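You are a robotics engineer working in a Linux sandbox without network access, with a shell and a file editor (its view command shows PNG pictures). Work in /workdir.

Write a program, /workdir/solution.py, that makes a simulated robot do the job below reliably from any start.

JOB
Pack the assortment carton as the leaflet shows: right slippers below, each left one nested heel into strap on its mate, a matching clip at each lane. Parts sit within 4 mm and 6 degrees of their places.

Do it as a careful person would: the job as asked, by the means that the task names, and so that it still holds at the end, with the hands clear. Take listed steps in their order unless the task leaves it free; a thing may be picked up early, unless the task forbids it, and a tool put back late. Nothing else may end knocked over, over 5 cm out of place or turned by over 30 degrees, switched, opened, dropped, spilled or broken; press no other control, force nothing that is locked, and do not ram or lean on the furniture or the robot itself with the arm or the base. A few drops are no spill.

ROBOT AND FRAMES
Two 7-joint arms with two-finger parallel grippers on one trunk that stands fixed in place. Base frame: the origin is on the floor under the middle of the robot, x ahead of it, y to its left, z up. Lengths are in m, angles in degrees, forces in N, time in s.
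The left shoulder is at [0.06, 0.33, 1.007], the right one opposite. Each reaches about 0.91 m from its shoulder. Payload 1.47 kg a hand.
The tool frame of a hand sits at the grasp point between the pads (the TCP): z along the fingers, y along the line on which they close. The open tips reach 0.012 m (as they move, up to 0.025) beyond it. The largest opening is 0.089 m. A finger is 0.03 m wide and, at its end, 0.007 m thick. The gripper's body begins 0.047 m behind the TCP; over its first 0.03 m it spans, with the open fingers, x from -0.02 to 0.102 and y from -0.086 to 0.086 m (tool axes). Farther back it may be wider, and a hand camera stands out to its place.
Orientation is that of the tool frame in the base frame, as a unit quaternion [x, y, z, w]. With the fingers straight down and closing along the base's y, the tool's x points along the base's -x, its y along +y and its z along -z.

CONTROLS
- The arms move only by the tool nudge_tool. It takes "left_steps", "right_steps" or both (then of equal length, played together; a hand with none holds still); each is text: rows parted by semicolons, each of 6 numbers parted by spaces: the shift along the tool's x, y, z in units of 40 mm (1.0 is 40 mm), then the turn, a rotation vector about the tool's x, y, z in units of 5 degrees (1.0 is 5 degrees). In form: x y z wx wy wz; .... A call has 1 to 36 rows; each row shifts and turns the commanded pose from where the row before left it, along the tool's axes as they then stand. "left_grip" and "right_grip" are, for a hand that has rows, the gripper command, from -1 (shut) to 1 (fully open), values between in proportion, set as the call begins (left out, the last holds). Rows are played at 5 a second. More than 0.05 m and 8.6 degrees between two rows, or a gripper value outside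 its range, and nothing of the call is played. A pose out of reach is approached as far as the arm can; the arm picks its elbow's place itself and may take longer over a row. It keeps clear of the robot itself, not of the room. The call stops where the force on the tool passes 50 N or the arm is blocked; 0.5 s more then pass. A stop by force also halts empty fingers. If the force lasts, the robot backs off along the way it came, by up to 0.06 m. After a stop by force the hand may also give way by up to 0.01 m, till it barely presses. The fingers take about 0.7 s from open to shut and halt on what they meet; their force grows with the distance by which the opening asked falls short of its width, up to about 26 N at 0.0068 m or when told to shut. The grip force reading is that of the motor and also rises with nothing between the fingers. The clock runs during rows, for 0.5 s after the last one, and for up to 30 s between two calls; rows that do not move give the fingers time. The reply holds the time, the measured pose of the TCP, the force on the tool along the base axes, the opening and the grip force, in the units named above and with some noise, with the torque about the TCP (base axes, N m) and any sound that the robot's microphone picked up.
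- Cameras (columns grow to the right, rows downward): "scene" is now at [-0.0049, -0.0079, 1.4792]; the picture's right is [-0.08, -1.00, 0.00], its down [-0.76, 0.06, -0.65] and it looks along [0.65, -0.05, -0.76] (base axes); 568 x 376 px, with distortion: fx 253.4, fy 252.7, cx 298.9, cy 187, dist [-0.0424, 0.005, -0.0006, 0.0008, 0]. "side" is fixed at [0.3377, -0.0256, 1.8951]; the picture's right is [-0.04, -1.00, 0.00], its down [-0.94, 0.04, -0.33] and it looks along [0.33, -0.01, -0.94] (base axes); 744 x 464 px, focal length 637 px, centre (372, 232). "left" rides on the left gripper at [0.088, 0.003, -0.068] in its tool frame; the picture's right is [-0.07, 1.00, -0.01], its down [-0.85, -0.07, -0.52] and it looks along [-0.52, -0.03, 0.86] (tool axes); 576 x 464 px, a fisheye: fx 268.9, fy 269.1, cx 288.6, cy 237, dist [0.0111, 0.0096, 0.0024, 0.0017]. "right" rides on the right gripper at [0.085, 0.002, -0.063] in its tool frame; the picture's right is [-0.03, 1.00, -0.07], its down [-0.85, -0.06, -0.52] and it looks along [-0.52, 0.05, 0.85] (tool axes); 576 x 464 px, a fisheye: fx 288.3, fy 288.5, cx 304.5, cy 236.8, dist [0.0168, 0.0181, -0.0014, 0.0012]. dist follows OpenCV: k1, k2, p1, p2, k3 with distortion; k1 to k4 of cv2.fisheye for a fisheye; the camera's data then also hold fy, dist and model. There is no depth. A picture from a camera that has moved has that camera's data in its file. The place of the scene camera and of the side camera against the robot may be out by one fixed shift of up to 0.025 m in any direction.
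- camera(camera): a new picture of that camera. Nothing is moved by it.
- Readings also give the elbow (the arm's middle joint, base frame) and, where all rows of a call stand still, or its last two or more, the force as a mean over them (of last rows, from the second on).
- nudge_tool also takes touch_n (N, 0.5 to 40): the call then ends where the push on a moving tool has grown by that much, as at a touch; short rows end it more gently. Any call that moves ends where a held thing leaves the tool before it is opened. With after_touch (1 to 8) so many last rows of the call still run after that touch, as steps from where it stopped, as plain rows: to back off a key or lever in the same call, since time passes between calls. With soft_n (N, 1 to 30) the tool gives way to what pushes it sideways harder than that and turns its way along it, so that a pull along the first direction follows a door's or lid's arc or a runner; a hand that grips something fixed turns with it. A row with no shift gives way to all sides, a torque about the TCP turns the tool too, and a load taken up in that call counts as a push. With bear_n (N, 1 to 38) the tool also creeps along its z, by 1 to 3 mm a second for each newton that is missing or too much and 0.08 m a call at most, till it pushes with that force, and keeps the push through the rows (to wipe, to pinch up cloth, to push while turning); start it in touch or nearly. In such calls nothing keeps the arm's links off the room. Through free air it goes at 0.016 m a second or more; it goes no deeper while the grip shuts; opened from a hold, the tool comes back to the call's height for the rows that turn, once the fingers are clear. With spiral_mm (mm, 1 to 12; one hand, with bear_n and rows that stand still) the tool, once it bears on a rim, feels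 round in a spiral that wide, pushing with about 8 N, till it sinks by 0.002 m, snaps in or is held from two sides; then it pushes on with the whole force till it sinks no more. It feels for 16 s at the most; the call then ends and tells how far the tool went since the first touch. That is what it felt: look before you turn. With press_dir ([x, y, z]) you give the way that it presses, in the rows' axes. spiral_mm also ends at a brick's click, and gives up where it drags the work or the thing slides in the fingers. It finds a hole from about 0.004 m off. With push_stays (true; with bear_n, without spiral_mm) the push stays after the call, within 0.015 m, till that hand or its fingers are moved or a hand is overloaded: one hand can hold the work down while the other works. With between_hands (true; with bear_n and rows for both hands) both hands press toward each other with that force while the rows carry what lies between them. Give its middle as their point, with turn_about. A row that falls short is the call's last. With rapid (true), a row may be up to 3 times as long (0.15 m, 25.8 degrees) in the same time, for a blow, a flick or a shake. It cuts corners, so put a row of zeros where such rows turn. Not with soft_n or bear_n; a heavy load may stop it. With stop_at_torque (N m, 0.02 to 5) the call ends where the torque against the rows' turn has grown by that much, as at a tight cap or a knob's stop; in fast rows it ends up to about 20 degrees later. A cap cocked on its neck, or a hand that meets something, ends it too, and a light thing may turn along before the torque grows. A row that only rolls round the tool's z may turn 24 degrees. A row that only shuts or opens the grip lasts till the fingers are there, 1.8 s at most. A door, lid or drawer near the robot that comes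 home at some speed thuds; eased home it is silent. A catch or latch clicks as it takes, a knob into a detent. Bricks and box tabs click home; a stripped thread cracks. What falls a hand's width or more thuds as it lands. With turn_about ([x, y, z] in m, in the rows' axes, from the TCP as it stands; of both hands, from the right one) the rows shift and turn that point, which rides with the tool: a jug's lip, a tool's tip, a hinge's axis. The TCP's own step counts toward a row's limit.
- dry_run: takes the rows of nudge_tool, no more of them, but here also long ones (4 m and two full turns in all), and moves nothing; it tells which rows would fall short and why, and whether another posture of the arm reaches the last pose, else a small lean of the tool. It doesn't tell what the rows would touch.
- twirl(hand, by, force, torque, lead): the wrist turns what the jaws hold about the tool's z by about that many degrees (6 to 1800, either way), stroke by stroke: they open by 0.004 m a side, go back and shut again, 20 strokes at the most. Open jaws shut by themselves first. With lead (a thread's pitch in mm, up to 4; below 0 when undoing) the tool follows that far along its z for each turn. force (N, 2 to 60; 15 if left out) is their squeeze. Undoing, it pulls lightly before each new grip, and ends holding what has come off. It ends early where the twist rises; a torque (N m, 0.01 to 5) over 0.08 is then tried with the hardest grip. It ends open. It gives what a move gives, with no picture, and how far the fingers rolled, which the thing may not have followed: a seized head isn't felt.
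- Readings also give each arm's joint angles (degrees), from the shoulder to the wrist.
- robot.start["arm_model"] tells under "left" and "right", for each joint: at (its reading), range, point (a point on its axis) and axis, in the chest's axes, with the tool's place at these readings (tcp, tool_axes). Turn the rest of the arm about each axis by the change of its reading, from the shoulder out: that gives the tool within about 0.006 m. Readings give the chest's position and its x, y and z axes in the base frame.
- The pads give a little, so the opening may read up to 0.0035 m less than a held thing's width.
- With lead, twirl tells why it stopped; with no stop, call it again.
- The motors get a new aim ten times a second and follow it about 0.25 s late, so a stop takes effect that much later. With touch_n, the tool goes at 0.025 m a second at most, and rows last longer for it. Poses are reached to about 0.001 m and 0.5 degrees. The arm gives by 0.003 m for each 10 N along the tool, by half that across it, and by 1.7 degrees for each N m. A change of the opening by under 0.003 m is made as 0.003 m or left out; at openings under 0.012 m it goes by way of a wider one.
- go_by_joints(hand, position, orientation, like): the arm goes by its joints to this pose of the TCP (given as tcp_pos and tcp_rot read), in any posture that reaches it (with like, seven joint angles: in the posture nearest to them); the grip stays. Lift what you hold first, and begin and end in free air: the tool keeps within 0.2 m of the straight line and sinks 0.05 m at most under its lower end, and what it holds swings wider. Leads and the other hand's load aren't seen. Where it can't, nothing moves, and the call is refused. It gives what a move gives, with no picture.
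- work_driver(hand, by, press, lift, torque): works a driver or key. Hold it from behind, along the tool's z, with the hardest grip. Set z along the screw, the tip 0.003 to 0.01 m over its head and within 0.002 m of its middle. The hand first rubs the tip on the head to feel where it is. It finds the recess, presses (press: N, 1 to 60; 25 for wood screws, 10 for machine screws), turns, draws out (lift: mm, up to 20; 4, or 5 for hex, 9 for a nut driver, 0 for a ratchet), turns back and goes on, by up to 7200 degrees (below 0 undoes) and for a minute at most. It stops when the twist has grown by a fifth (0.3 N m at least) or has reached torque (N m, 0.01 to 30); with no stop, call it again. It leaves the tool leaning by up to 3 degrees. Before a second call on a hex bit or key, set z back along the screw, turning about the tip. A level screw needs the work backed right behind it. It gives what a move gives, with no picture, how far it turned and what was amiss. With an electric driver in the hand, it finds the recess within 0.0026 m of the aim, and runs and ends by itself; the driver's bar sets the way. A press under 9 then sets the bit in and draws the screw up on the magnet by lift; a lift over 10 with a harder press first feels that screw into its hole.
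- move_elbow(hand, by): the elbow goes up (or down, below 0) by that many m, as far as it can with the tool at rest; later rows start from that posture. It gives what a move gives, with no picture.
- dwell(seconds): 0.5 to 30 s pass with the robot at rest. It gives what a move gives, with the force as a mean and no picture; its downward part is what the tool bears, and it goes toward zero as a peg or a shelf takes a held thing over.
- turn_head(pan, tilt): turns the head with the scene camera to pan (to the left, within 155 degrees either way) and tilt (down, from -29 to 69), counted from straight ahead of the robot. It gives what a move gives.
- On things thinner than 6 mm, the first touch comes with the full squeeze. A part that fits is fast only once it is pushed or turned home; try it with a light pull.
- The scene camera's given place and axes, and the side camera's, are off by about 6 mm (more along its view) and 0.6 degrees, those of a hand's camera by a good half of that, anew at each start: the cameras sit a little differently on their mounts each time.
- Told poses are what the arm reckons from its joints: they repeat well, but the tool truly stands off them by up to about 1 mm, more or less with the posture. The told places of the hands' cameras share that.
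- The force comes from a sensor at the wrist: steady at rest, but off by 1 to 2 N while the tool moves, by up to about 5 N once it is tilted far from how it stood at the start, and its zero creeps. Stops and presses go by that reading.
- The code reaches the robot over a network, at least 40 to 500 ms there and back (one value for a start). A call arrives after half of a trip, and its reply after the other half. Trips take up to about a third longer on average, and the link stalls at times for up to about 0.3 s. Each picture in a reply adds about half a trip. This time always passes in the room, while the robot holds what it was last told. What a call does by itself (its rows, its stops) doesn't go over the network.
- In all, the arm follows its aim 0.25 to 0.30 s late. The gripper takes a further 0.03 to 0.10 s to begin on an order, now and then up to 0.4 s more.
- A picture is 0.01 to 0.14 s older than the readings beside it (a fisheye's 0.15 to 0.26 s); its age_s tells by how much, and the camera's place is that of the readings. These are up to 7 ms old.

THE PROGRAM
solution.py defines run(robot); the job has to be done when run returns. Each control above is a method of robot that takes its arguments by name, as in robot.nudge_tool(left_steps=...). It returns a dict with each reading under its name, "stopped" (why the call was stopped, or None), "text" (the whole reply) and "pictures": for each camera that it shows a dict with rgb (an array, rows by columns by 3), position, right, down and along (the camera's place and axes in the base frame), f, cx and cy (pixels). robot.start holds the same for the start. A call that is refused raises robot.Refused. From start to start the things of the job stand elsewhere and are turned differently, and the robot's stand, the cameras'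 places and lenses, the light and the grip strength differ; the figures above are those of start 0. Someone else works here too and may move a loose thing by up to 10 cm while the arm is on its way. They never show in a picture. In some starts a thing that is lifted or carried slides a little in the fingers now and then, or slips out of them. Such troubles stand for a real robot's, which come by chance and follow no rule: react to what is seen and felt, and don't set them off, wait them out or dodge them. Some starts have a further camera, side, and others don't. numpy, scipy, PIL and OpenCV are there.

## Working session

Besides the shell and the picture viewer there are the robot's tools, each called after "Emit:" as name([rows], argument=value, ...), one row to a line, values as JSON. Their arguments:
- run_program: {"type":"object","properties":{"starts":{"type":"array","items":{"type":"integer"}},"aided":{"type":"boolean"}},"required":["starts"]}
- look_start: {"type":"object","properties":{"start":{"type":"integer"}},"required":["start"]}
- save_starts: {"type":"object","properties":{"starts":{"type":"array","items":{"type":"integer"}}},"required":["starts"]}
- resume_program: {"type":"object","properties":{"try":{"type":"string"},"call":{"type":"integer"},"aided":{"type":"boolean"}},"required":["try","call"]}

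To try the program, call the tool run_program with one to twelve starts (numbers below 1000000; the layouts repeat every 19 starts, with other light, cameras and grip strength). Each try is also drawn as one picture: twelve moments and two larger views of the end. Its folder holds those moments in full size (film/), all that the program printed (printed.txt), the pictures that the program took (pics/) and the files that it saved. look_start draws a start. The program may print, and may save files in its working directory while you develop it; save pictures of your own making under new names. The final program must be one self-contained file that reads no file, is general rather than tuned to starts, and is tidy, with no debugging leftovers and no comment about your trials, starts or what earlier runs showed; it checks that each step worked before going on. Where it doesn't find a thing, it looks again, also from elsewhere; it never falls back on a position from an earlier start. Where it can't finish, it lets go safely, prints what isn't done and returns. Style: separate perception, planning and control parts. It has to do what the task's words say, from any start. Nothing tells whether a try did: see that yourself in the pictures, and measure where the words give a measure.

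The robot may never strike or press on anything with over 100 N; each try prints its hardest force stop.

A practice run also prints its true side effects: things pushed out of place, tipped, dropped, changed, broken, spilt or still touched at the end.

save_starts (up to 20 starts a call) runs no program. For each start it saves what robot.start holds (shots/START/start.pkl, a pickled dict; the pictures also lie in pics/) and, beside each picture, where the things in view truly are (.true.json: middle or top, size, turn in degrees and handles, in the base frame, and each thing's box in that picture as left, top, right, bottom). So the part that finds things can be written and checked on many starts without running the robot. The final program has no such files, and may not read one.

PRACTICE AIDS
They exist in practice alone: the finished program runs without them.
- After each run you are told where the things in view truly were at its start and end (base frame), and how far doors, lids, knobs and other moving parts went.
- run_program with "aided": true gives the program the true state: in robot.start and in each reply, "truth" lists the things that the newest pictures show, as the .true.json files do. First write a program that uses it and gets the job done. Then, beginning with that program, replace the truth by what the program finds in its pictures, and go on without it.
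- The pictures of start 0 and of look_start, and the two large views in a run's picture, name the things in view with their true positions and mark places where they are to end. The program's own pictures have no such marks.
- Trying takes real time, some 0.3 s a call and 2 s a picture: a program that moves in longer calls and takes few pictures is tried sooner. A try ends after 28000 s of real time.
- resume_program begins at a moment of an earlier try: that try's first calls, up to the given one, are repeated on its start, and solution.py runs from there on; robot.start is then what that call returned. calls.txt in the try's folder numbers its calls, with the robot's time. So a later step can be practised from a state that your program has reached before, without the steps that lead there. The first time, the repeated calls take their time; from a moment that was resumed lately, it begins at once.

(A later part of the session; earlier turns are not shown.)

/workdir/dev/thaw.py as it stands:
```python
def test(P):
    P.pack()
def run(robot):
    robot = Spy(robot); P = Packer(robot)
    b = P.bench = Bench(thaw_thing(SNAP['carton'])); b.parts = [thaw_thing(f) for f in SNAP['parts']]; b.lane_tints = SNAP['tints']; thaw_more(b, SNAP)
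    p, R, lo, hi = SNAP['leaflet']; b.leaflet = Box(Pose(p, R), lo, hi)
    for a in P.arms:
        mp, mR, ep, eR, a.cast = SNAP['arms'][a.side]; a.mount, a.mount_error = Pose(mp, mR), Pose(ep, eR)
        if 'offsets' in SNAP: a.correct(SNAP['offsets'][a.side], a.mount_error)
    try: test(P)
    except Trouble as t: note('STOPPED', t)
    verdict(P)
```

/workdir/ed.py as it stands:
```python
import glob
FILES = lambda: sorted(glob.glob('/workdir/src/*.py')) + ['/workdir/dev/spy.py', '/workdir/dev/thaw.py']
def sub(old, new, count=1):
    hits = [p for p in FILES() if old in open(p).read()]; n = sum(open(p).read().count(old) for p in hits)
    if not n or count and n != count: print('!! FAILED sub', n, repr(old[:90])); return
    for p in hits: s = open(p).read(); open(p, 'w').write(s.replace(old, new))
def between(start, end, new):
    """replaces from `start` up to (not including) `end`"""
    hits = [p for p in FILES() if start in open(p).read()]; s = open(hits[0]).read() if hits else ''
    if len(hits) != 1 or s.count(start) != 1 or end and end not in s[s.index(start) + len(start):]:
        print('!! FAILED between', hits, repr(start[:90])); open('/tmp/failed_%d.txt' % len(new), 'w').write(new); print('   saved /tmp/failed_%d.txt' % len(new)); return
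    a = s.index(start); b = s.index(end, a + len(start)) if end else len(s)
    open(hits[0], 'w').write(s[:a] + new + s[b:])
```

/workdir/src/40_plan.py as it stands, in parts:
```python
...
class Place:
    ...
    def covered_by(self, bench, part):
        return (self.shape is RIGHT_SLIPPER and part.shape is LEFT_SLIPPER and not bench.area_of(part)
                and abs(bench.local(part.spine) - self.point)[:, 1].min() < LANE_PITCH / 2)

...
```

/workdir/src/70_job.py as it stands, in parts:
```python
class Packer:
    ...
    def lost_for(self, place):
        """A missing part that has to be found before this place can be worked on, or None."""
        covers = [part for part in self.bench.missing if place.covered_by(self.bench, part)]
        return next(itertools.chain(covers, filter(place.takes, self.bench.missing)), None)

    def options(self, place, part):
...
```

```bash
cd /workdir; ./seg 046_start190 0 2000 130 | grep -v -E "present|clip|divider|piece|cands|^0\.[0-9]|drift|pink|blue|white" | head -70
```

```text
649|1292 track left-green 0.29 [0.9 1.7 -0 ] t0 T[-6.1 18 1.9] y-8.4 t15
649|1292 track right-green 0.24 [2.5 -3.8 -0 ] t0 T[0.8 -7.2 -0.1] y2.9 t0
649|1292 == right slipper 2
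667|1351 confirm left-green 0.71 [-52 32 46] [-0 -0.3 1 ] y82 T[-0.4 -0.9 0.1] y-0.0 t15 [43 5 40 23]
667|1351 == right slipper 2
684|1424 confirm right-green 0.69 [22 32 27] [0 -0 1] y-84 T[-0.3 -0.8 0.3] y0.5 t0 [44 5 40 25]
684|1424 == right slipper 2
688|1453 carry right rake lean 0 w0 gcost 44 cost 602 [-46 45 23] 84 t15
690|1486 track left-green 0.65 [0.7 -0.4 -0.1] t15 T[-1.2 -0.6 0.1] y-0.2 t15
694|1495 felt [-0.1 0.6 -10.7] [-0 -0.3 -0.2] 1 True F [0.9 -1.5 0.3]
696|1498 == right slipper 2
710|1547 confirm left-green 0.73 [-50 37 45] [-0.1 -0.2 1 ] y82 T[0.1 -0.8 -0.2] y0.9 t13 [43 5 40 23]
710|1547 == right slipper 2
710|1547 carry right rake lean 0 w0 gcost 39 cost 613 [-37 22 23] 84 t13
712|1581 track left-green 0.69 [-0.2 0.1 0 ] t13 T[0.3 -0.9 -0.2] y0.6 t13
716|1590 felt [0.5 0.1 -9.4] [-0.2 -0.3 0.1] 1 True F [0.8 -1.7 0.4]
718|1593 == right slipper 2
732|1642 confirm left-green 0.75 [-42 32 44] [-0 -0 1] y82 T[-0.4 -1.5 0.3] y-0.4 t0 [43 5 40 23]
732|1642 == right slipper 2
732|1642 carry right unnest lean 0 w52 gcost 9 cost 9 [-39 -395 -0] 2 t0
734|1666 track left-green 0.65 [-0.4 0 -0 ] t2 T[0 -1.5 0.3] y-0.7 t0
738|1676 grip w42.8/5 [15 42 21 89 -26 49 -36] twist 54 slack 108
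740|1680 STOP r6 LEFT w40.4 [1.5 -1.1 0.4] [14 35 23 91 -23 54 -38]
741|1681 TROUBLE the part has slipped out of the fingers
742|1683 == right slipper 2
756|1731 confirm left-green 0.71 [-14 36 63] [-0.5 -0.4 0.8] y51 T[0.3 -1 0.7] y0.1 t38 [44 5 40 25]
756|1731 == right slipper 2
756|1731 carry left unnest lean 38 w50 gcost 40 cost 100 [-43 409 -0] 2 t0
760|1764 track left-green 0.71 [0.8 0.3 0.6] t38 T[-0.4 -1.4 0 ] y0.4 t38
764|1774 grip w42.0/8 [12 55 16 69 31 42 -34] twist -4 slack 56
768|1783 load left-green w42.0/7 assumed T[-0.4 0.7 -3 ] y0.8 t2 own t0
768|1783 seen m0.44 [0 -0.5 0.1] [1.2 -0 0 ] T[-0.4 1.1 -3.1] y0.8 t2 own t1
770|1788 felt [0.1 0.3 -2.2] [0.4 0.2 0.2] 1 True F [0.2 0.4 -0.4]
773|1794 == right slipper 2
783|1818 track right-green 0.69 [4.5 -3.6 -0 ] t0 T[-0.4 -0.5 -0.1] y0.8 t0
783|1818 at [-51.6 -4.5 -0 ] 4.9
783|1818 == right slipper 2
788|1828 track right-green 0.71 [-0.7 -0 -0 ] t0 T[0.2 -1.2 -0.1] y0.9 t0
790|1830 track right-green 0.69 [-0.1 0.7 -0 ] t0 T[0.1 -0.9 -0.1] y0.3 t0
792|1832 track right-green 0.58 [-1 0.1 -0 ] t0 T[-0.3 -1.4 -0.1] y0.2 t0
799|1840 track right-green 0.72 [-0.2 -2.2 0 ] t0 T[-0.1 -0.2 -0.1] y0.2 t0
799|1840 at [-2.2 0.1 0 ] 0.5
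799|1840 == left slipper 2
814|1894 confirm left-green 0.75 [-44 409 23] [-0 0 1] y-0 T[0 -1 0.2] y0.1 t0 [46 12 47 29]
814|1894 == left slipper 2
817|1920 carry left nest_slipper lean 0 w52 gcost 9 cost 12 [-33 37 21] 90 t0
819|1923 track left-green 0.69 [-0.3 0.5 0 ] t0 T[0.4 -1.5 0.2] y0.2 t0
823|1933 grip w42.8/7 [-0 39 -9 95 16 48 -18] twist -5 slack 125
826|1940 load left-green w42.4/6 assumed T[1.6 -0.6 0.8] y0.6 t3 own t0
826|1940 seen m0.76 [0 0.6 -0.8] [-1.6 -0 -0 ] T[1.6 -1.2 1.6] y0.6 t3 own t2
828|1946 felt [-0.4 -0.4 1.7] [-0.2 -0.4 -0.1] 0 False F [0.3 0.2 -2.3]
840|1966 track left-green 0.75 [1.8 1.8 -0 ] t0 T[0.8 -1.1 -0 ] y0.4 t0
840|1966 track right-green 0.65 [0.4 -0 -0 ] t0 T[-0.8 0.1 -0 ] y-0.4 t0
840|1966 mate [-2.2 -0.3 -17 ] 1.1
840|1966 track left-green 0.75 [0 -0 -0] t0 T[0.8 -1.1 0 ] y0.4 t0
840|1966 at [-1.8 1.8 -0 ] -0.6
840|1966 == inspect
853|1994 track right-green 0.71 [-0 0 0] t0 T[-0.7 -0.1 -0.1] y-0.2 t0
853|1994 track left-green 0.75 [-0 0.1 -0 ] t0 T[0.7 -1.1 -0.1] y0.5 t0
856|2002 VERDICT OK 0.78 real 901s
right-green [-1.3 0.4 -0.1] d1.3 a0.7
left-green [-1.7 2.5 -0.1] d3.0 a0.3
```

```bash
cd /workdir; cat > /tmp/e.py <<'E'
import sys; sys.path.insert(0,'/workdir')
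from ed import *
sub("""        covers = [part for part in self.bench.missing if place.covered_by(self.bench, part)]
        return next(""","""        covers = [part for part in self.bench.missing
                  if place.covered_by(self.bench, part) or (part.shape, part.lane) == (LEFT_SLIPPER, place.lane)]
        return next(""")
E
python /tmp/e.py; sed 's/CHANCE = {.*/CHANCE = {RIGHT_SLIPPER: .1, LEFT_SLIPPER: .35}; WELL_ENOUGH = (1.9, 3)/; s/> 1400/> 1700/' dev/sab.py > dev/sab2.py; ./build dev dev/sab2.py
```

```text
2438 solution.py
```

Emit:
run_program(starts=[191,192,193,194,195,196,197,198], aided=true)

```text
start 191: the program ran to its end; ended at 1660 s after 708 calls; force stops 0; side effects: none; picture: runs/047_start191/film.png
truly, at the start (base frame, m): slotted end piece middle [0.679, -0.256, 0.758], turned -7.0 degrees; slotted end piece middle [0.637, -0.324, 0.758], turned -14.0 degrees; card divider middle [0.747, 0.161, 0.769], turned 173.0 degrees; card divider middle [0.744, 0.135, 0.769], turned 173.0 degrees; card divider middle [0.741, 0.109, 0.769], turned 173.0 degrees; small pink right-foot slipper middle [0.795, -0.506, 0.758], turned 138.0 degrees; small pink left-foot slipper middle [0.773, 0.315, 0.758], turned 174.0 degrees; pink size clip middle [0.616, -0.371, 0.748], turned 175.0 degrees; small green right-foot slipper middle [0.873, 0.26, 0.758], turned -45.0 degrees; small green left-foot slipper middle [0.682, -0.48, 0.758], turned 8.0 degrees; green size clip middle [0.679, -0.375, 0.748], turned 143.0 degrees; small blue right-foot slipper middle [0.693, 0.35, 0.758], turned 6.0 degrees; small blue left-foot slipper middle [0.603, -0.472, 0.758], turned -178.0 degrees; blue size clip middle [0.871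, -0.282, 0.748], turned 20.0 degrees; small white right-foot slipper middle [0.592, 0.278, 0.758], turned 175.0 degrees; small white left-foot slipper middle [0.521, -0.452, 0.758], turned 6.0 degrees
truly, at the end (base frame, m): slotted end piece middle [0.812, -0.081, 0.762], turned -95.0 degrees; slotted end piece middle [0.559, -0.058, 0.762], turned 85.0 degrees; card divider middle [0.692, 0.002, 0.768], turned 175.0 degrees; card divider middle [0.685, -0.07, 0.768], turned 175.0 degrees; card divider middle [0.68, -0.141, 0.768], turned 175.0 degrees; small pink right-foot slipper middle [0.727, 0.035, 0.762], turned -94.0 degrees; small pink left-foot slipper middle [0.665, 0.042, 0.779], turned 84.0 degrees; pink size clip middle [0.56, 0.051, 0.799], turned -95.0 degrees; small green right-foot slipper middle [0.721, -0.036, 0.762], turned -96.0 degrees; small green left-foot slipper middle [0.658, -0.032, 0.779], turned 85.0 degrees; green size clip middle [0.553, -0.021, 0.799], turned -95.0 degrees; small blue right-foot slipper middle [0.714, -0.11, 0.762], turned -96.0 degrees; small blue left-foot slipper middle [0.652, -0.102, 0.779], turned 85.0 degrees; blue size clip middle [0.547, -0.094, 0.799], turned 85.0 degrees; small white right-foot slipper middle [0.707, -0.182, 0.762], turned -96.0 degrees; small white left-foot slipper middle [0.645, -0.175, 0.779], turned 85.0 degrees
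The carton is packed.

start 192: the program ran to its end; ended at 1901 s after 790 calls; force stops 0; side effects: none; picture: runs/047_start192/film.png
truly, at the start (base frame, m): slotted end piece middle [0.664, -0.294, 0.763], turned -6.0 degrees; slotted end piece middle [0.669, -0.353, 0.763], turned -6.0 degrees; card divider middle [0.734, 0.141, 0.774], turned 172.0 degrees; card divider middle [0.73, 0.114, 0.774], turned 172.0 degrees; card divider middle [0.711, 0.069, 0.769], turned 175.0 degrees; small pink right-foot slipper middle [0.507, -0.512, 0.763], turned -17.0 degrees; small pink left-foot slipper middle [0.774, 0.267, 0.763], turned -178.0 degrees; pink size clip middle [0.769, -0.398, 0.752], turned 11.0 degrees; small green right-foot slipper middle [0.706, -0.503, 0.763], turned 173.0 degrees; small green left-foot slipper middle [0.585, 0.276, 0.763], turned -14.0 degrees; green size clip middle [0.567, -0.396, 0.752], turned -20.0 degrees; small blue right-foot slipper middle [0.599, -0.505, 0.763], turned -179.0 degrees; small blue left-foot slipper middle [0.684, 0.285, 0.763], turned 171.0 degrees; blue size clip middle [0.619, -0.402, 0.752], turned -174.0 degrees; small white right-foot slipper middle [0.925, -0.392, 0.763], turned -33.0 degrees; small white left-foot slipper middle [0.88, 0.245, 0.763], turned 13.0 degrees
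truly, at the end (base frame, m): slotted end piece middle [0.827, -0.125, 0.767], turned -96.0 degrees; slotted end piece middle [0.562, -0.096, 0.767], turned 84.0 degrees; card divider middle [0.702, -0.036, 0.773], turned 174.0 degrees; card divider middle [0.695, -0.111, 0.773], turned 174.0 degrees; card divider middle [0.686, -0.186, 0.773], turned 174.0 degrees; small pink right-foot slipper middle [0.739, -0.002, 0.767], turned -95.0 degrees; small pink left-foot slipper middle [0.674, 0.006, 0.785], turned 82.0 degrees; pink size clip middle [0.564, 0.018, 0.806], turned 84.0 degrees; small green right-foot slipper middle [0.733, -0.077, 0.767], turned -94.0 degrees; small green left-foot slipper middle [0.666, -0.069, 0.785], turned 84.0 degrees; green size clip middle [0.556, -0.057, 0.806], turned 84.0 degrees; small blue right-foot slipper middle [0.723, -0.15, 0.767], turned -96.0 degrees; small blue left-foot slipper middle [0.658, -0.144, 0.785], turned 83.0 degrees; blue size clip middle [0.548, -0.133, 0.806], turned -96.0 degrees; small white right-foot slipper middle [0.715, -0.227, 0.767], turned -95.0 degrees; small white left-foot slipper middle [0.649, -0.219, 0.785], turned 82.0 degrees
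The carton is packed.

start 193: the program ran to its end; ended at 2070 s after 895 calls; force stops 0; side effects: none; picture: runs/047_start193/film.png
truly, at the start (base frame, m): slotted end piece middle [0.708, -0.299, 0.771], turned -7.0 degrees; slotted end piece middle [0.639, -0.34, 0.771], turned -2.0 degrees; card divider middle [0.745, 0.164, 0.781], turned -173.0 degrees; card divider middle [0.748, 0.138, 0.781], turned -173.0 degrees; card divider middle [0.751, 0.112, 0.781], turned -173.0 degrees; small pink right-foot slipper middle [0.61, -0.502, 0.771], turned 166.0 degrees; small pink left-foot slipper middle [0.778, 0.31, 0.771], turned 4.0 degrees; pink size clip middle [0.777, -0.41, 0.761], turned -177.0 degrees; small green right-foot slipper middle [0.809, -0.526, 0.771], turned -14.0 degrees; small green left-foot slipper middle [0.692, -0.497, 0.771], turned 167.0 degrees; green size clip middle [0.609, -0.394, 0.761], turned 152.0 degrees; small blue right-foot slipper middle [0.92, 0.28, 0.771], turned -177.0 degrees; small blue left-foot slipper middle [0.703, 0.289, 0.771], turned 4.0 degrees; blue size clip middle [0.691, -0.373, 0.761], turned -178.0 degrees; small white right-foot slipper middle [0.606, 0.262, 0.771], turned 154.0 degrees; small white left-foot slipper middle [0.511, -0.519, 0.771], turned -19.0 degrees
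truly, at the end (base frame, m): slotted end piece middle [0.812, -0.11, 0.775], turned -96.0 degrees; slotted end piece middle [0.559, -0.082, 0.775], turned 84.0 degrees; card divider middle [0.693, -0.025, 0.78], turned 174.0 degrees; card divider middle [0.685, -0.096, 0.78], turned 174.0 degrees; card divider middle [0.679, -0.168, 0.78], turned 174.0 degrees; small pink right-foot slipper middle [0.73, 0.008, 0.775], turned -95.0 degrees; small pink left-foot slipper middle [0.666, 0.016, 0.791], turned 83.0 degrees; pink size clip middle [0.561, 0.027, 0.812], turned -97.0 degrees; small green right-foot slipper middle [0.72, -0.064, 0.775], turned -95.0 degrees; small green left-foot slipper middle [0.659, -0.057, 0.791], turned 84.0 degrees; green size clip middle [0.554, -0.046, 0.812], turned -96.0 degrees; small blue right-foot slipper middle [0.714, -0.136, 0.775], turned -95.0 degrees; small blue left-foot slipper middle [0.65, -0.129, 0.791], turned 84.0 degrees; blue size clip middle [0.546, -0.118, 0.812], turned -96.0 degrees; small white right-foot slipper middle [0.706, -0.208, 0.775], turned -97.0 degrees; small white left-foot slipper middle [0.645, -0.201, 0.791], turned 84.0 degrees
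The carton is packed.

start 194: the program ran to its end; ended at 3733 s after 1259 calls; force stops 0; side effects: none; picture: runs/047_start194/film.png
truly, at the start (base frame, m): slotted end piece middle [0.666, -0.21, 0.768], turned 0.0 degrees; slotted end piece middle [0.658, -0.27, 0.768], turned 0.0 degrees; card divider middle [0.711, 0.243, 0.778], turned -166.0 degrees; card divider middle [0.718, 0.218, 0.778], turned -166.0 degrees; card divider middle [0.724, 0.192, 0.778], turned -166.0 degrees; small pink right-foot slipper middle [0.75, 0.373, 0.768], turned 166.0 degrees; small pink left-foot slipper middle [0.557, 0.359, 0.768], turned 12.0 degrees; pink size clip middle [0.553, -0.309, 0.757], turned 2.0 degrees; small green right-foot slipper middle [0.894, -0.395, 0.768], turned 25.0 degrees; small green left-foot slipper middle [0.766, -0.438, 0.768], turned -21.0 degrees; green size clip middle [0.648, -0.324, 0.757], turned 6.0 degrees; small blue right-foot slipper middle [0.929, 0.38, 0.768], turned 170.0 degrees; small blue left-foot slipper middle [0.556, -0.463, 0.768], turned 6.0 degrees; blue size clip middle [0.79, -0.336, 0.757], turned 29.0 degrees; small white right-foot slipper middle [0.655, -0.441, 0.768], turned 6.0 degrees; small white left-foot slipper middle [0.643, 0.372, 0.768], turned -14.0 degrees
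truly, at the end (base frame, m): slotted end piece middle [0.822, -0.026, 0.772], turned -90.0 degrees; slotted end piece middle [0.566, -0.026, 0.772], turned 90.0 degrees; card divider middle [0.694, 0.046, 0.777], turned 180.0 degrees; card divider middle [0.693, -0.026, 0.777], turned 180.0 degrees; card divider middle [0.693, -0.098, 0.777], turned 180.0 degrees; small pink right-foot slipper middle [0.726, 0.083, 0.772], turned -88.0 degrees; small pink left-foot slipper middle [0.661, 0.083, 0.788], turned 89.0 degrees; pink size clip middle [0.557, 0.083, 0.809], turned 90.0 degrees; small green right-foot slipper middle [0.726, 0.009, 0.772], turned -89.0 degrees; small green left-foot slipper middle [0.662, 0.009, 0.788], turned 90.0 degrees; green size clip middle [0.557, 0.01, 0.809], turned 90.0 degrees; small blue right-foot slipper middle [0.724, -0.064, 0.772], turned -90.0 degrees; small blue left-foot slipper middle [0.664, -0.063, 0.788], turned 90.0 degrees; blue size clip middle [0.557, -0.062, 0.809], turned 90.0 degrees; small white right-foot slipper middle [0.725, -0.137, 0.772], turned -90.0 degrees; small white left-foot slipper middle [0.662, -0.138, 0.788], turned 89.0 degrees
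The carton is packed.

start 195: the program ran to its end; ended at 4321 s after 1351 calls; force stops 0; side effects: none; picture: runs/047_start195/film.png
truly, at the start (base frame, m): slotted end piece middle [0.753, -0.174, 0.757], turned 1.0 degrees; slotted end piece middle [0.699, -0.217, 0.757], turned 2.0 degrees; card divider middle [0.639, 0.241, 0.767], turned -175.0 degrees; card divider middle [0.642, 0.214, 0.767], turned -175.0 degrees; card divider middle [0.644, 0.187, 0.767], turned -175.0 degrees; small pink right-foot slipper middle [0.614, 0.391, 0.757], turned -180.0 degrees; small pink left-foot slipper middle [0.701, 0.407, 0.757], turned 172.0 degrees; pink size clip middle [0.715, -0.276, 0.746], turned 33.0 degrees; small green right-foot slipper middle [0.67, -0.429, 0.757], turned -176.0 degrees; small green left-foot slipper middle [0.849, 0.398, 0.757], turned 39.0 degrees; green size clip middle [0.642, -0.296, 0.746], turned 22.0 degrees; small blue right-foot slipper middle [0.894, -0.392, 0.757], turned -10.0 degrees; small blue left-foot slipper middle [0.525, 0.384, 0.757], turned 11.0 degrees; blue size clip middle [0.576, -0.307, 0.746], turned 154.0 degrees; small white right-foot slipper middle [0.566, -0.402, 0.757], turned 8.0 degrees; small white left-foot slipper middle [0.783, -0.391, 0.757], turned -172.0 degrees
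truly, at the end (base frame, m): slotted end piece middle [0.815, 0.014, 0.761], turned -87.0 degrees; slotted end piece middle [0.556, -0.002, 0.761], turned 93.0 degrees; card divider middle [0.682, 0.08, 0.766], turned -177.0 degrees; card divider middle [0.685, 0.006, 0.766], turned -177.0 degrees; card divider middle [0.69, -0.068, 0.766], turned -177.0 degrees; small pink right-foot slipper middle [0.712, 0.118, 0.761], turned -84.0 degrees; small pink left-foot slipper middle [0.647, 0.116, 0.778], turned 93.0 degrees; pink size clip middle [0.54, 0.109, 0.799], turned -87.0 degrees; small green right-foot slipper middle [0.716, 0.044, 0.761], turned -88.0 degrees; small green left-foot slipper middle [0.651, 0.04, 0.778], turned 92.0 degrees; green size clip middle [0.645, -0.331, 0.746], turned 0.0 degrees; small blue right-foot slipper middle [0.718, -0.029, 0.761], turned -88.0 degrees; small blue left-foot slipper middle [0.656, -0.031, 0.778], turned 93.0 degrees; blue size clip middle [0.548, -0.038, 0.799], turned -86.0 degrees; small white right-foot slipper middle [0.724, -0.101, 0.761], turned -85.0 degrees; small white left-foot slipper middle [0.658, -0.105, 0.778], turned 93.0 degrees
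Stopped: the clip of lane 2 could not be brought into its place.
Not in place: clip of lane 2, clip of lane 4.

start 196: the program ran to its end; ended at 1707 s after 717 calls; force stops 0; side effects: none; picture: runs/047_start196/film.png
truly, at the start (base frame, m): slotted end piece middle [0.702, -0.337, 0.757], turned -12.0 degrees; slotted end piece middle [0.615, -0.368, 0.757], turned -14.0 degrees; card divider middle [0.729, 0.118, 0.767], turned 167.0 degrees; card divider middle [0.723, 0.091, 0.767], turned -13.0 degrees; card divider middle [0.717, 0.065, 0.767], turned 167.0 degrees; small pink right-foot slipper middle [0.601, 0.281, 0.757], turned -23.0 degrees; small pink left-foot slipper middle [0.714, -0.564, 0.757], turned -2.0 degrees; pink size clip middle [0.489, -0.305, 0.746], turned -15.0 degrees; small green right-foot slipper middle [0.808, -0.565, 0.757], turned -31.0 degrees; small green left-foot slipper middle [0.472, -0.55, 0.757], turned 172.0 degrees; green size clip middle [0.598, -0.45, 0.746], turned -19.0 degrees; small blue right-foot slipper middle [0.891, 0.192, 0.757], turned -162.0 degrees; small blue left-foot slipper middle [0.797, 0.231, 0.757], turned -9.0 degrees; blue size clip middle [0.699, -0.425, 0.746], turned -15.0 degrees; small white right-foot slipper middle [0.583, -0.552, 0.757], turned 12.0 degrees; small white left-foot slipper middle [0.701, 0.268, 0.757], turned -1.0 degrees
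truly, at the end (base frame, m): slotted end piece middle [0.806, -0.153, 0.761], turned -99.0 degrees; slotted end piece middle [0.548, -0.11, 0.761], turned 81.0 degrees; card divider middle [0.689, -0.058, 0.766], turned 171.0 degrees; card divider middle [0.676, -0.131, 0.766], turned -9.0 degrees; card divider middle [0.666, -0.204, 0.766], turned 171.0 degrees; small pink right-foot slipper middle [0.727, -0.027, 0.761], turned -97.0 degrees; small pink left-foot slipper middle [0.664, -0.016, 0.778], turned 81.0 degrees; pink size clip middle [0.557, 0.002, 0.799], turned -100.0 degrees; small green right-foot slipper middle [0.714, -0.1, 0.761], turned -99.0 degrees; small green left-foot slipper middle [0.652, -0.088, 0.778], turned 80.0 degrees; green size clip middle [0.545, -0.071, 0.799], turned 81.0 degrees; small blue right-foot slipper middle [0.703, -0.172, 0.761], turned -99.0 degrees; small blue left-foot slipper middle [0.639, -0.163, 0.778], turned 80.0 degrees; blue size clip middle [0.533, -0.144, 0.799], turned 81.0 degrees; small white right-foot slipper middle [0.691, -0.245, 0.761], turned -98.0 degrees; small white left-foot slipper middle [0.627, -0.236, 0.778], turned 81.0 degrees
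The carton is packed.

start 197: the program ran to its end; ended at 2179 s after 891 calls; force stops 0; side effects: none; picture: runs/047_start197/film.png
truly, at the start (base frame, m): slotted end piece middle [0.684, -0.249, 0.759], turned -9.0 degrees; slotted end piece middle [0.649, -0.288, 0.759], turned -6.0 degrees; card divider middle [0.713, 0.207, 0.769], turned 170.0 degrees; card divider middle [0.708, 0.18, 0.769], turned 170.0 degrees; card divider middle [0.704, 0.153, 0.769], turned 170.0 degrees; small pink right-foot slipper middle [0.855, -0.492, 0.759], turned -176.0 degrees; small pink left-foot slipper middle [0.525, -0.489, 0.759], turned 162.0 degrees; pink size clip middle [0.711, -0.377, 0.748], turned 20.0 degrees; small green right-foot slipper middle [0.557, 0.354, 0.759], turned 179.0 degrees; small green left-foot slipper middle [0.722, -0.48, 0.759], turned -6.0 degrees; green size clip middle [0.847, -0.315, 0.748], turned -131.0 degrees; small blue right-foot slipper middle [0.906, 0.341, 0.759], turned -174.0 degrees; small blue left-foot slipper middle [0.763, 0.349, 0.759], turned -24.0 degrees; blue size clip middle [0.516, -0.351, 0.748], turned 165.0 degrees; small white right-foot slipper middle [0.637, -0.463, 0.759], turned -9.0 degrees; small white left-foot slipper middle [0.667, 0.34, 0.759], turned -5.0 degrees
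truly, at the end (base frame, m): slotted end piece middle [0.815, -0.065, 0.763], turned -93.0 degrees; slotted end piece middle [0.551, -0.049, 0.763], turned 87.0 degrees; card divider middle [0.687, 0.018, 0.768], turned 177.0 degrees; card divider middle [0.684, -0.057, 0.768], turned 177.0 degrees; card divider middle [0.678, -0.131, 0.768], turned 177.0 degrees; small pink right-foot slipper middle [0.722, 0.053, 0.763], turned -93.0 degrees; small pink left-foot slipper middle [0.656, 0.058, 0.78], turned 85.0 degrees; pink size clip middle [0.548, 0.065, 0.802], turned 87.0 degrees; small green right-foot slipper middle [0.717, -0.021, 0.763], turned -91.0 degrees; small green left-foot slipper middle [0.653, -0.017, 0.78], turned 86.0 degrees; green size clip middle [0.544, -0.011, 0.802], turned -93.0 degrees; small blue right-foot slipper middle [0.714, -0.096, 0.763], turned -92.0 degrees; small blue left-foot slipper middle [0.649, -0.093, 0.78], turned 85.0 degrees; blue size clip middle [0.539, -0.087, 0.802], turned -93.0 degrees; small white right-foot slipper middle [0.71, -0.171, 0.763], turned -92.0 degrees; small white left-foot slipper middle [0.644, -0.169, 0.78], turned 85.0 degrees
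Stopped: the right hand did not get where it was sent.
The carton is packed.

start 198: the program ran to its end; ended at 2252 s after 713 calls; force stops 0; side effects: lane pink right on the floor; picture: runs/047_start198/film.png
truly, at the start (base frame, m): slotted end piece middle [0.667, -0.274, 0.755], turned -2.0 degrees; slotted end piece middle [0.682, -0.333, 0.755], turned -10.0 degrees; card divider middle [0.727, 0.168, 0.766], turned -175.0 degrees; card divider middle [0.73, 0.14, 0.766], turned -175.0 degrees; card divider middle [0.732, 0.113, 0.766], turned -175.0 degrees; small pink right-foot slipper middle [0.598, 0.299, 0.755], turned -6.0 degrees; small pink left-foot slipper middle [0.618, -0.502, 0.755], turned -4.0 degrees; pink size clip middle [0.691, -0.368, 0.745], turned -9.0 degrees; small green right-foot slipper middle [0.887, -0.46, 0.755], turned -14.0 degrees; small green left-foot slipper middle [0.676, 0.297, 0.755], turned -6.0 degrees; green size clip middle [0.795, -0.411, 0.745], turned 178.0 degrees; small blue right-foot slipper middle [0.717, -0.504, 0.755], turned -16.0 degrees; small blue left-foot slipper middle [0.781, 0.296, 0.755], turned 172.0 degrees; blue size clip middle [0.561, -0.363, 0.745], turned 129.0 degrees; small white right-foot slipper middle [0.889, 0.27, 0.755], turned 174.0 degrees; small white left-foot slipper middle [0.534, -0.495, 0.755], turned 11.0 degrees
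truly, at the end (base frame, m): slotted end piece middle [0.817, -0.102, 0.759], turned -95.0 degrees; slotted end piece middle [0.553, -0.081, 0.759], turned 86.0 degrees; card divider middle [0.692, -0.017, 0.765], turned 175.0 degrees; card divider middle [0.685, -0.092, 0.765], turned 175.0 degrees; card divider middle [0.68, -0.167, 0.765], turned 175.0 degrees; small pink right-foot slipper middle [-0.048, 0.476, 0.015], turned -95.0 degrees; small pink left-foot slipper middle [0.618, -0.502, 0.755], turned -4.0 degrees; pink size clip middle [0.691, -0.368, 0.745], turned -9.0 degrees; small green right-foot slipper middle [0.719, -0.056, 0.759], turned -94.0 degrees; small green left-foot slipper middle [0.679, 0.3, 0.755], turned -7.0 degrees; green size clip middle [0.795, -0.411, 0.745], turned 178.0 degrees; small blue right-foot slipper middle [0.714, -0.132, 0.759], turned -94.0 degrees; small blue left-foot slipper middle [0.781, 0.296, 0.755], turned 172.0 degrees; blue size clip middle [0.561, -0.363, 0.745], turned 129.0 degrees; small white right-foot slipper middle [0.709, -0.206, 0.759], turned -94.0 degrees; small white left-foot slipper middle [0.534, -0.495, 0.755], turned 11.0 degrees
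Stopped: the right slipper of lane 1 could not be brought into its place.
Not in place: right slipper of lane 1, left slipper of lane 1, left slipper of lane 2, left slipper of lane 3, left slipper of lane 4, clip of lane 1, clip of lane 2, clip of lane 3, clip of lane 4.
```

```bash
cd /workdir; ./sm; grep -c SABOTAGE runs/047*/log.txt | tr '\n' ' ';  grep -c unnest runs/047*/log.txt | tr '\n' ' '
```

```text
# 191 708|1659 OK 0.52 real 1790s slides 4 |  
# 192 790|1901 OK 0.69 real 1980s slides 1 | 79 FEP part slipped out of fi; 200 MD MISS; 298 R3 fingers did not find p; 473 L1 part slipped out of fi; 523 L2 part slipped out of fi; 715 C4 part slipped out of fi 
# 193 895|2070 OK 0.57 real 2257s slides 7 | 445 R1 MISS; 515 L2 part slipped out of fi; 769 L4 part slipped out of fi 
# 194 1259|3733 OK 0.84 real 4174s slides 9 | 144 RD part slipped out of fi; 440 L1 part slipped out of fi; 508 L2 part slipped out of fi; 612 L2 MISS; 653 L3 part slipped out of fi; 882 L4 part slipped out of fi+; 1213 C2 MISS 
# 195 1351|4320 FAIL 95.84 real 4098s slides 8 | 152 RD MISS; 362 R4 part slipped out of fi; 543 R3 part slipped out of fi; 686 C1 part is not where it s; 772 C1 part slipped out of fi; 1090 C2 fingers met on their w+; 1152 C4 fingers met on their w++++; 1265 C2 fingers met on their w+++ | BAD clip-green d383.4 a86.4; clip-white d99.0 a99.0 (2)
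# 196 717|1706 OK 0.45 real 1853s slides 5 | 149 RD MISS; 184 LD MISS; 446 L2 part slipped out of fi; 501 L3 TEXT+++; 505 L3 slipper met on its way 
# 197 891|2178 OK 0.37 real 2418s slides 3 | 339 R2 fingers met on their w++++; 569 L2 part slipped out of fi; 691 L4 part slipped out of fi; 889 I TEXT; 889 I MISS 
# 198 713|2252 FAIL 291.77 real 2494s slides 1 | 193 R1 fingers met on their w; 218 R1 part slipped out of fi | BAD right-pink d1167.1 a0.6; left-pink d527.0 a89.6; left-green d353.7 a92.6 (9)
runs/047_start191/log.txt:0 runs/047_start192/log.txt:2 runs/047_start193/log.txt:2 runs/047_start194/log.txt:4 runs/047_start195/log.txt:2 runs/047_start196/log.txt:1 runs/047_start197/log.txt:2 runs/047_start198/log.txt:1 runs/047_start191/log.txt:1 runs/047_start192/log.txt:0 runs/047_start193/log.txt:3 runs/047_start194/log.txt:3 runs/047_start195/log.txt:1 runs/047_start196/log.txt:0 runs/047_start197/log.txt:1 runs/047_start198/log.txt:0 
```

```bash
cd /workdir; ./seg 047_start195 668 1180 135 | grep -v -E "present|cands|^0\.[0-9]|drift|track (right|left)|==" | head -90
```

```text
669|1832 mate [0.8 1.5 -17 ] 1.8
669|1832 at [-1.1 1.3 0 ] -0.2
684|1869 carry right put_clip lean 0 w10 gcost 0 cost 0 [-139 111 53] 90 t0
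686|1873 track clip-pink 0.11 [1.3 2.9 -0 ] t0 T[-8 -35.9 -7 ] y-9.5 t90
686|1873 TROUBLE the part is not where it should be
692|1890 track clip-white 0.45 [-0 -2.1 0 ] t0 -
701|1926 slot 0.21
701|1926 confirm clip-pink 0.63 [21 -312 5] [-0 1 -0] y22 T[-0.4 0.4 1.3] y0.2 t90 [4 42 48 25]
701|1926 carry right lay_aside lean 0 w32 gcost 10 cost 131 [-28 -476 5] -94 t90
703|1943 track clip-pink 0.77 [0.2 -0 1.2] t90 T[-0.6 0.4 0.1] y-0.5 t90
706|1952 grip w32.4/28 [-7 54 15 73 -14 56 -103] twist 110 slack 60
709|1961 load clip-pink w32.4/28 assumed T[0.9 -1.2 0.4] y-0.1 t90 own t90
711|1968 felt [1.1 0.1 -1.9] [-0 -0.2 -0.1] 1 True F [0.2 0.4 0.6]
727|2022 slot 1.06
727|2022 confirm clip-pink 0.70 [-50 -345 13] [0 0 1] y3 T[10.9 -130 -7.1] y87.0 t90 [22 22 24 5]
736|2060 slot -0.76
736|2060 confirm clip-pink 0.72 [-41 -473 5] [-0 -1 -0] y90 T[-1.1 -0.4 0.1] y0.0 t90 [4 42 49 25]
736|2060 carry right lay_aside lean 0 w32 gcost 10 cost 168 [-42 -488 5] -4 t90
738|2076 track clip-pink 0.77 [-0.2 -0 -0 ] t90 T[-0.9 -0.4 0.1] y-0.6 t90
741|2086 grip w32.4/28 [-34 51 29 83 -28 53 2] twist 13 slack 89
744|2094 load clip-pink w32.4/27 assumed T[-0.5 -0.4 -0.7] y-0.2 t90 own t90
764|2157 slot 0.39
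764|2157 confirm clip-pink 0.70 [-40 -474 5] [-0 1 -0] y-180 T[0.5 0.3 -0.5] y-0.1 t90 [4 42 48 25]
764|2157 carry right lay_aside lean 60 w32 gcost 54 cost 58 [-41 -475 0] 176 t0
766|2176 track clip-pink 0.73 [0.1 0 0.1] t90 T[0.4 0.3 -0.6] y0.1 t90
769|2186 grip w32.4/28 [6 56 2 80 -65 74 135] twist -79 slack 91
771|2190 STOP r5 LEFT w0.0 [0.2 0.5 -0.3] [3 40 3 85 -58 75 122]
771|2190 EXTRA {'heard': 'thud, thud'}
771|2190 TEXT heard: thud, thud [3 40 3 85 -58 75 122]
772|2192 TROUBLE the part has slipped out of the fingers
786|2240 slot -0.85
786|2240 confirm clip-pink 0.71 [-31 -496 5] [-0 -1 -0] y54 T[-0.9 -0.4 -0.7] y0.1 t90 [6 43 50 26]
789|2259 carry right lay_aside lean 0 w32 gcost 10 cost 148 [-34 -465 5] 146 t90
791|2264 track clip-pink 0.80 [0.1 -0 0.1] t90 T[-1 -0.4 -0.8] y-1.1 t90
794|2274 grip w32.4/28 [-14 50 -1 78 1 52 20] twist -20 slack 73
797|2282 load clip-pink w32.4/28 assumed T[0.3 -0.2 1.5] y0.2 t90 own t90
814|2346 slot -0.11
814|2346 confirm clip-pink 0.66 [-40 -474 5] [0 -1 -0] y149 T[0.5 -0.4 1 ] y0.6 t90 [6 43 50 26]
817|2364 carry right lay_aside lean 60 w32 gcost 54 cost 64 [-41 -475 0] -4 t0
819|2373 track clip-pink 0.74 [-0.6 -0 -0.5] t90 T[1.1 -0.4 1.4] y-0.6 t90
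822|2382 grip w32.4/28 [-46 56 20 86 53 60 -131] twist 75 slack 105
825|2393 load clip-pink w32.4/28 assumed T[-0.5 -1 0.6] y-0.8 t0 own t0
843|2453 slot 1.04
843|2453 confirm clip-pink 0.76 [-41 -474 13] [-0 -0 1] y-1 T[-0 -1.6 -0.2] y0.7 t0 [10 48 51 30]
843|2453 carry right put_clip lean 0 w10 gcost 0 cost 0 [-139 111 53] 90 t0
845|2468 track clip-pink 0.87 [-0.3 -0.5 0 ] t0 T[0.3 -1.1 -0.2] y-0.5 t0
848|2477 grip w10.1/28 [-14 45 1 86 -1 50 -13] twist 13 slack 95
851|2487 load clip-pink w10.1/29 assumed T[-0.6 0.3 0 ] y-0.5 t1 own t0
853|2493 felt [0.1 0.3 -3.8] [-0.2 -0 0.2] 0 False F [-2.5 -1.9 6.6]
859|2506 track clip-pink 0.84 [0 -0 0] t0 T[0.2 0.1 0.3] y-0.8 t0
859|2506 at [0 0 0] 0.3
865|2524 track clip-white 0.54 [-12.1 -2.3 1.4] t18 -
865|2524 track clip-blue 0.68 [-0.2 0.3 -0 ] t0 T[0.3 1 -0 ] y-0.6 t0
874|2560 slot 1.21
874|2560 confirm clip-green 0.72 [-51 -345 13] [-0 -0 1] y4 T[-12.5 10.4 -0.1] y-3.7 t0 [23 21 23 5]
889|2625 track clip-white 0.61 [1.2 1.4 1.4] t13 -
889|2625 track clip-blue 0.65 [0.2 -0.3 0 ] t0 T[0.1 1.4 -0.1] y-0.7 t0
900|2666 slot 1.04
900|2666 confirm clip-green 0.70 [-51 -345 13] [0 -0 1] y3 T[-13 10.3 -0.1] y-3.0 t0 [22 22 24 4]
909|2704 slot 0.61
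909|2704 confirm clip-green 0.66 [-50 -345 13] [0 0 1] y4 T[-13.4 9.9 -0 ] y-3.6 t0 [27 23 18 10]
927|2775 slot 1.13
927|2775 confirm clip-green 0.70 [-51 -345 13] [-0 0 1] y3 T[-12.9 10 -0.1] y-2.6 t0 [22 22 24 5]
936|2812 slot -0.15
936|2812 confirm clip-green 0.45 [272 -118 71] [0.9 -0.2 -0.3] y-5 T[-171.7 114.8 -348.1] y5.1 t0 [40 8 40 24]
936|2812 slot 0.15
936|2812 confirm clip-green 0.45 [272 -118 71] [-0.9 0.2 -0.3] y175 T[171.8 -115.1 -348 ] y5.1 t0 [40 8 40 24]
936|2812 slot -0.08
936|2812 confirm clip-green 0.29 [218 -168 65] [0 -0 -1] y95 T[-161.7 -286 52.7] y85.2 t0 [19 20 33 6]
953|2882 slot 1.09
953|2882 confirm clip-green 0.64 [-51 -345 13] [-0 -0 1] y3 T[-13.1 10.1 -0.1] y-2.7 t0 [22 22 24 4]
971|2947 slot -0.91
971|2947 confirm clip-green 0.43 [-127 23 65] [0 0 -1] y93 T[-358.5 65.2 52.7] y86.7 t0 [29 34 58 31]
971|2947 slot -0.57
971|2947 confirm clip-green 0.40 [-128 -38 65] [0 0 -1] y96 T[-299.9 53.2 52.7] y84.2 t0 [30 34 59 32]
981|2988 slot -1.24
981|2988 confirm clip-green 0.46 [-127 97 66] [-0 0.1 -1 ] y94 T[-432.4 51.5 68.7] y85.8 t0 [29 34 58 31]
981|2988 slot -1.23
981|2988 confirm clip-green 0.29 [-131 29 65] [0 -0 -1] y94 T[-364.9 67.2 52.7] y86.3 t0 [35 39 65 38]
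991|3023 slot -0.41
991|3023 confirm clip-green 0.45 [-127 -110 65] [0 0 -1] y94 T[-226.3 61.9 52.7] y85.8 t0 [30 35 59 33]
991|3023 slot -0.82
991|3023 confirm clip-green 0.41 [-127 -47 65] [-0 0 -1] y93 T[-288.2 64.4 52.7] y86.6 t0 [29 34 58 31]
1010|3097 slot 0.96
1010|3097 confirm clip-green 0.68 [-51 -345 13] [-0 0 1] y5 T[-12.6 11.1 -0.1] y-4.5 t0 [22 22 24 5]
1025|3159 slot 0.00
1025|3159 confirm clip-green 0.00 [-76 25 10] [-0.8 0.3 -0.4] y148 T[-121.6 -336.9 -48.1] y32.4 t0 [100 100 100 100]
1025|3159 slot -0.73
1025|3159 confirm clip-green 0.44 [-33 4 65] [0 0 -1] y4 T[-33.2 339.7 52.7] y-4.1 t0 [33 36 62 35]
1075|3347 survey -1
```

```bash
cd /workdir; ./seg 047_start198 185 240 135 | grep -v -E "present|drift|==" | head -30; echo; ./seg 047_start197 325 450 135 | grep -v -E "present|cands|^0\.[0-9]|drift|==" | head -50;  ./seg 047_start197 884 900 250 | head -8
```

```text
188|416 track divider 0.77 [1.1 -0.3 -0 ] t0 T[-0.2 0.4 0.4] y0.3 t0
188|416 at [1 -0.3 -0 ] 0.2
188|416 carry left put_slipper lean 0 w53 gcost 2 cost 13 [-31 113 14] -90 t8
190|420 track right-pink 0.80 [0.6 0.6 0 ] t0 T[-0.4 -1.2 0.1] y-0.2 t0
193|426 felt [0.2 -0.5 -28.2] [0.1 -0.2 0.1] 1 True F [-0.8 0.3 0.4]
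193|426 TROUBLE the fingers met something on their way down
200|440 track left-green 0.81 [0.3 0.2 0 ] t0 T[-0.2 -0.8 0.1] y-0.7 t0
200|440 cands right-pink
0.78 [-124 427 24] t1 T[-0.3 -0.2 -0.4] y0.6 t0
0.48 [-125 427 -3] t175 T[1.1 -0.5 -26.7] y-179.6 t0
0.38 [-128 425 23] t3 T[-4 -2.2 -0.1] y-179.5 t0
208|474 cands right-pink
0.79 [-123 427 23] t1 T[-0.7 -0.5 0.3] y0.6 t0
0.48 [-124 426 -4] t179 T[0.3 0.3 -27.7] y-179.8 t0
0.36 [-128 425 23] t4 T[-4.3 -1.9 0.1] y-179.8 t0
208|474 confirm right-pink 0.81 [-124 427 23] [-0 -0 1] y-7 T[-0.5 -0.4 0.5] y0.6 t0 [12 44 46 29]
208|474 carry left put_slipper lean 0 w53 gcost 2 cost 13 [-31 113 14] -90 t8
210|498 track right-pink 0.78 [0.3 0.1 0 ] t0 T[-0.8 -0.5 0.5] y0.6 t0
214|508 grip w44.9/8 [4 32 -15 108 24 46 -34] twist -14 slack 174
216|512 SABOTAGE right-pink [606 246 867]
217|514 EXTRA {'heard': 'thud, thud'}
217|514 TEXT heard: thud, thud [14 28 -5 92 9 61 -46]
218|515 TROUBLE the part has slipped out of the fingers
224|528 track left-green 0.79 [2.6 2.7 -0 ] t0 T[-0 -0.3 0.1] y-0.1 t0
224|528 cands right-pink
0.20 [-103 150 67] t96 T[-610.1 864.7 260.2] y-75.6 t0
0.20 [-105 125 80] t108X T[-118.8 995 -470.8] y17.8 t0
0.19 [-101 133 77] t76 T[-482.4 992.4 -41.6] y-77.2 t0
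230|558 track left-green 0.78 [0.1 -0.3 0 ] t0 T[-0.1 -0 0.1] y-0.0 t0
230|558 cands right-pink

336|702 track right-green 0.75 [2.9 -0.4 -0 ] t0 T[-0.3 -1.8 0.6] y0.1 t0
336|702 at [-48.4 -2.8 -0 ] 5.0
339|709 felt [12.5 -0.9 -32.8] [-0.2 0 -0 ] 1 True F [0.5 -0.1 0.3]
339|709 TROUBLE the fingers met something on their way down
354|756 confirm right-green 0.69 [-16 34 27] [-0 -0 1] y-88 T[0.5 -1.6 0.9] y0.2 t0 [41 8 37 24]
357|782 felt [12.5 -1.2 -34 ] [0.1 0.2 0 ] 1 True F [0.5 -0.3 0 ]
357|782 TROUBLE the fingers met something on their way down
372|829 confirm right-green 0.73 [-16 34 27] [-0 -0 1] y-88 T[0.5 -1.4 0.9] y0.2 t0 [41 7 37 24]
375|856 felt [12.7 -1.3 -33.3] [0 -0.1 0.1] 1 True F [0.3 -0.1 0 ]
375|856 TROUBLE the fingers met something on their way down
390|904 confirm right-green 0.72 [-16 33 27] [-0 -0 1] y-88 T[0.2 -1.6 0.9] y0.1 t0 [41 8 37 24]
393|933 felt [12.9 -0.8 -33.3] [-0 0 0.2] 1 True F [0.4 0 -0.3]
393|933 TROUBLE the fingers met something on their way down
408|981 confirm right-green 0.72 [-16 33 27] [0 -0 1] y-88 T[-0 -1.6 0.9] y0.2 t0 [41 7 37 24]
411|1008 felt [12.9 -1 -33.4] [0.1 -0.1 -0.3] 1 True F [0.2 0.3 -0.2]
411|1008 TROUBLE the fingers met something on their way down
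412|1010 carry right put_slipper lean 0 w53 gcost 2 cost 4 [-31 -38 4] -90 t0
414|1012 track right-blue 0.80 [1.3 -3.8 0 ] t0 T[-0 -1.7 0.3] y0.0 t0
418|1023 grip w43.2/6 [28 29 -10 101 19 47 15] twist -31 slack 144
421|1030 load right-blue w43.9/5 assumed T[-1.4 0.1 2 ] y0.4 t2 own t0
421|1030 seen m0.74 [0 1.3 1.4] [-3.1 0 -0 ] T[-1.4 -1.2 0.6] y0.4 t2 own t3
430|1048 track right-blue 0.69 [-1.6 0.7 -0 ] t0 T[0.1 -1.5 0.6] y-0.4 t0
430|1048 at [-62.1 1.6 -0 ] 0.6
435|1059 track right-blue 0.77 [-0.8 -0.2 -0 ] t0 T[-0.5 -2 0.6] y-0.5 t0
437|1061 track right-blue 0.74 [-1.2 -0.5 0 ] t0 T[-0.1 -1.2 0.6] y-0.4 t0
439|1062 track right-blue 0.68 [-1.1 0.3 -0 ] t0 T[-0.8 -1.1 0.6] y-0.0 t0
446|1070 track right-blue 0.73 [-1.3 -0.1 -0 ] t0 T[-0.1 -1.7 0.6] y-0.3 t0
446|1070 at [-0.1 1.1 -0 ] 0.4
446|1070 carry right put_slipper lean 0 w53 gcost 0 cost 2 [-20 -113 4] -90 t0
448|1074 track right-white 0.82 [0.2 0.2 -0 ] t0 T[0.2 -1.6 0.6] y0.3 t0
884|2165 track left-pink 0.74 [0.7 1.3 -0 ] t0 T[-0.5 -1 0.1] y-0.8 t0
884|2165 track right-pink 0.72 [-0.4 -0.5 -0 ] t0 T[0.9 -0.8 0.6] y1.3 t0
884|2165 mate [-0.5 -0.1 -17 ] -1.0
884|2165 track left-pink 0.74 [0 -0 -0] t0 T[-0.5 -1 0.2] y-0.8 t0
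884|2165 at [-1.2 0.7 -0 ] -1.0
884|2165 == inspect
888|2171 present divider 0.47
888|2171 track right-white 0.70 [-0.1 0.1 -0 ] t0 T[0.2 -1 0.7] y0.6 t0
```

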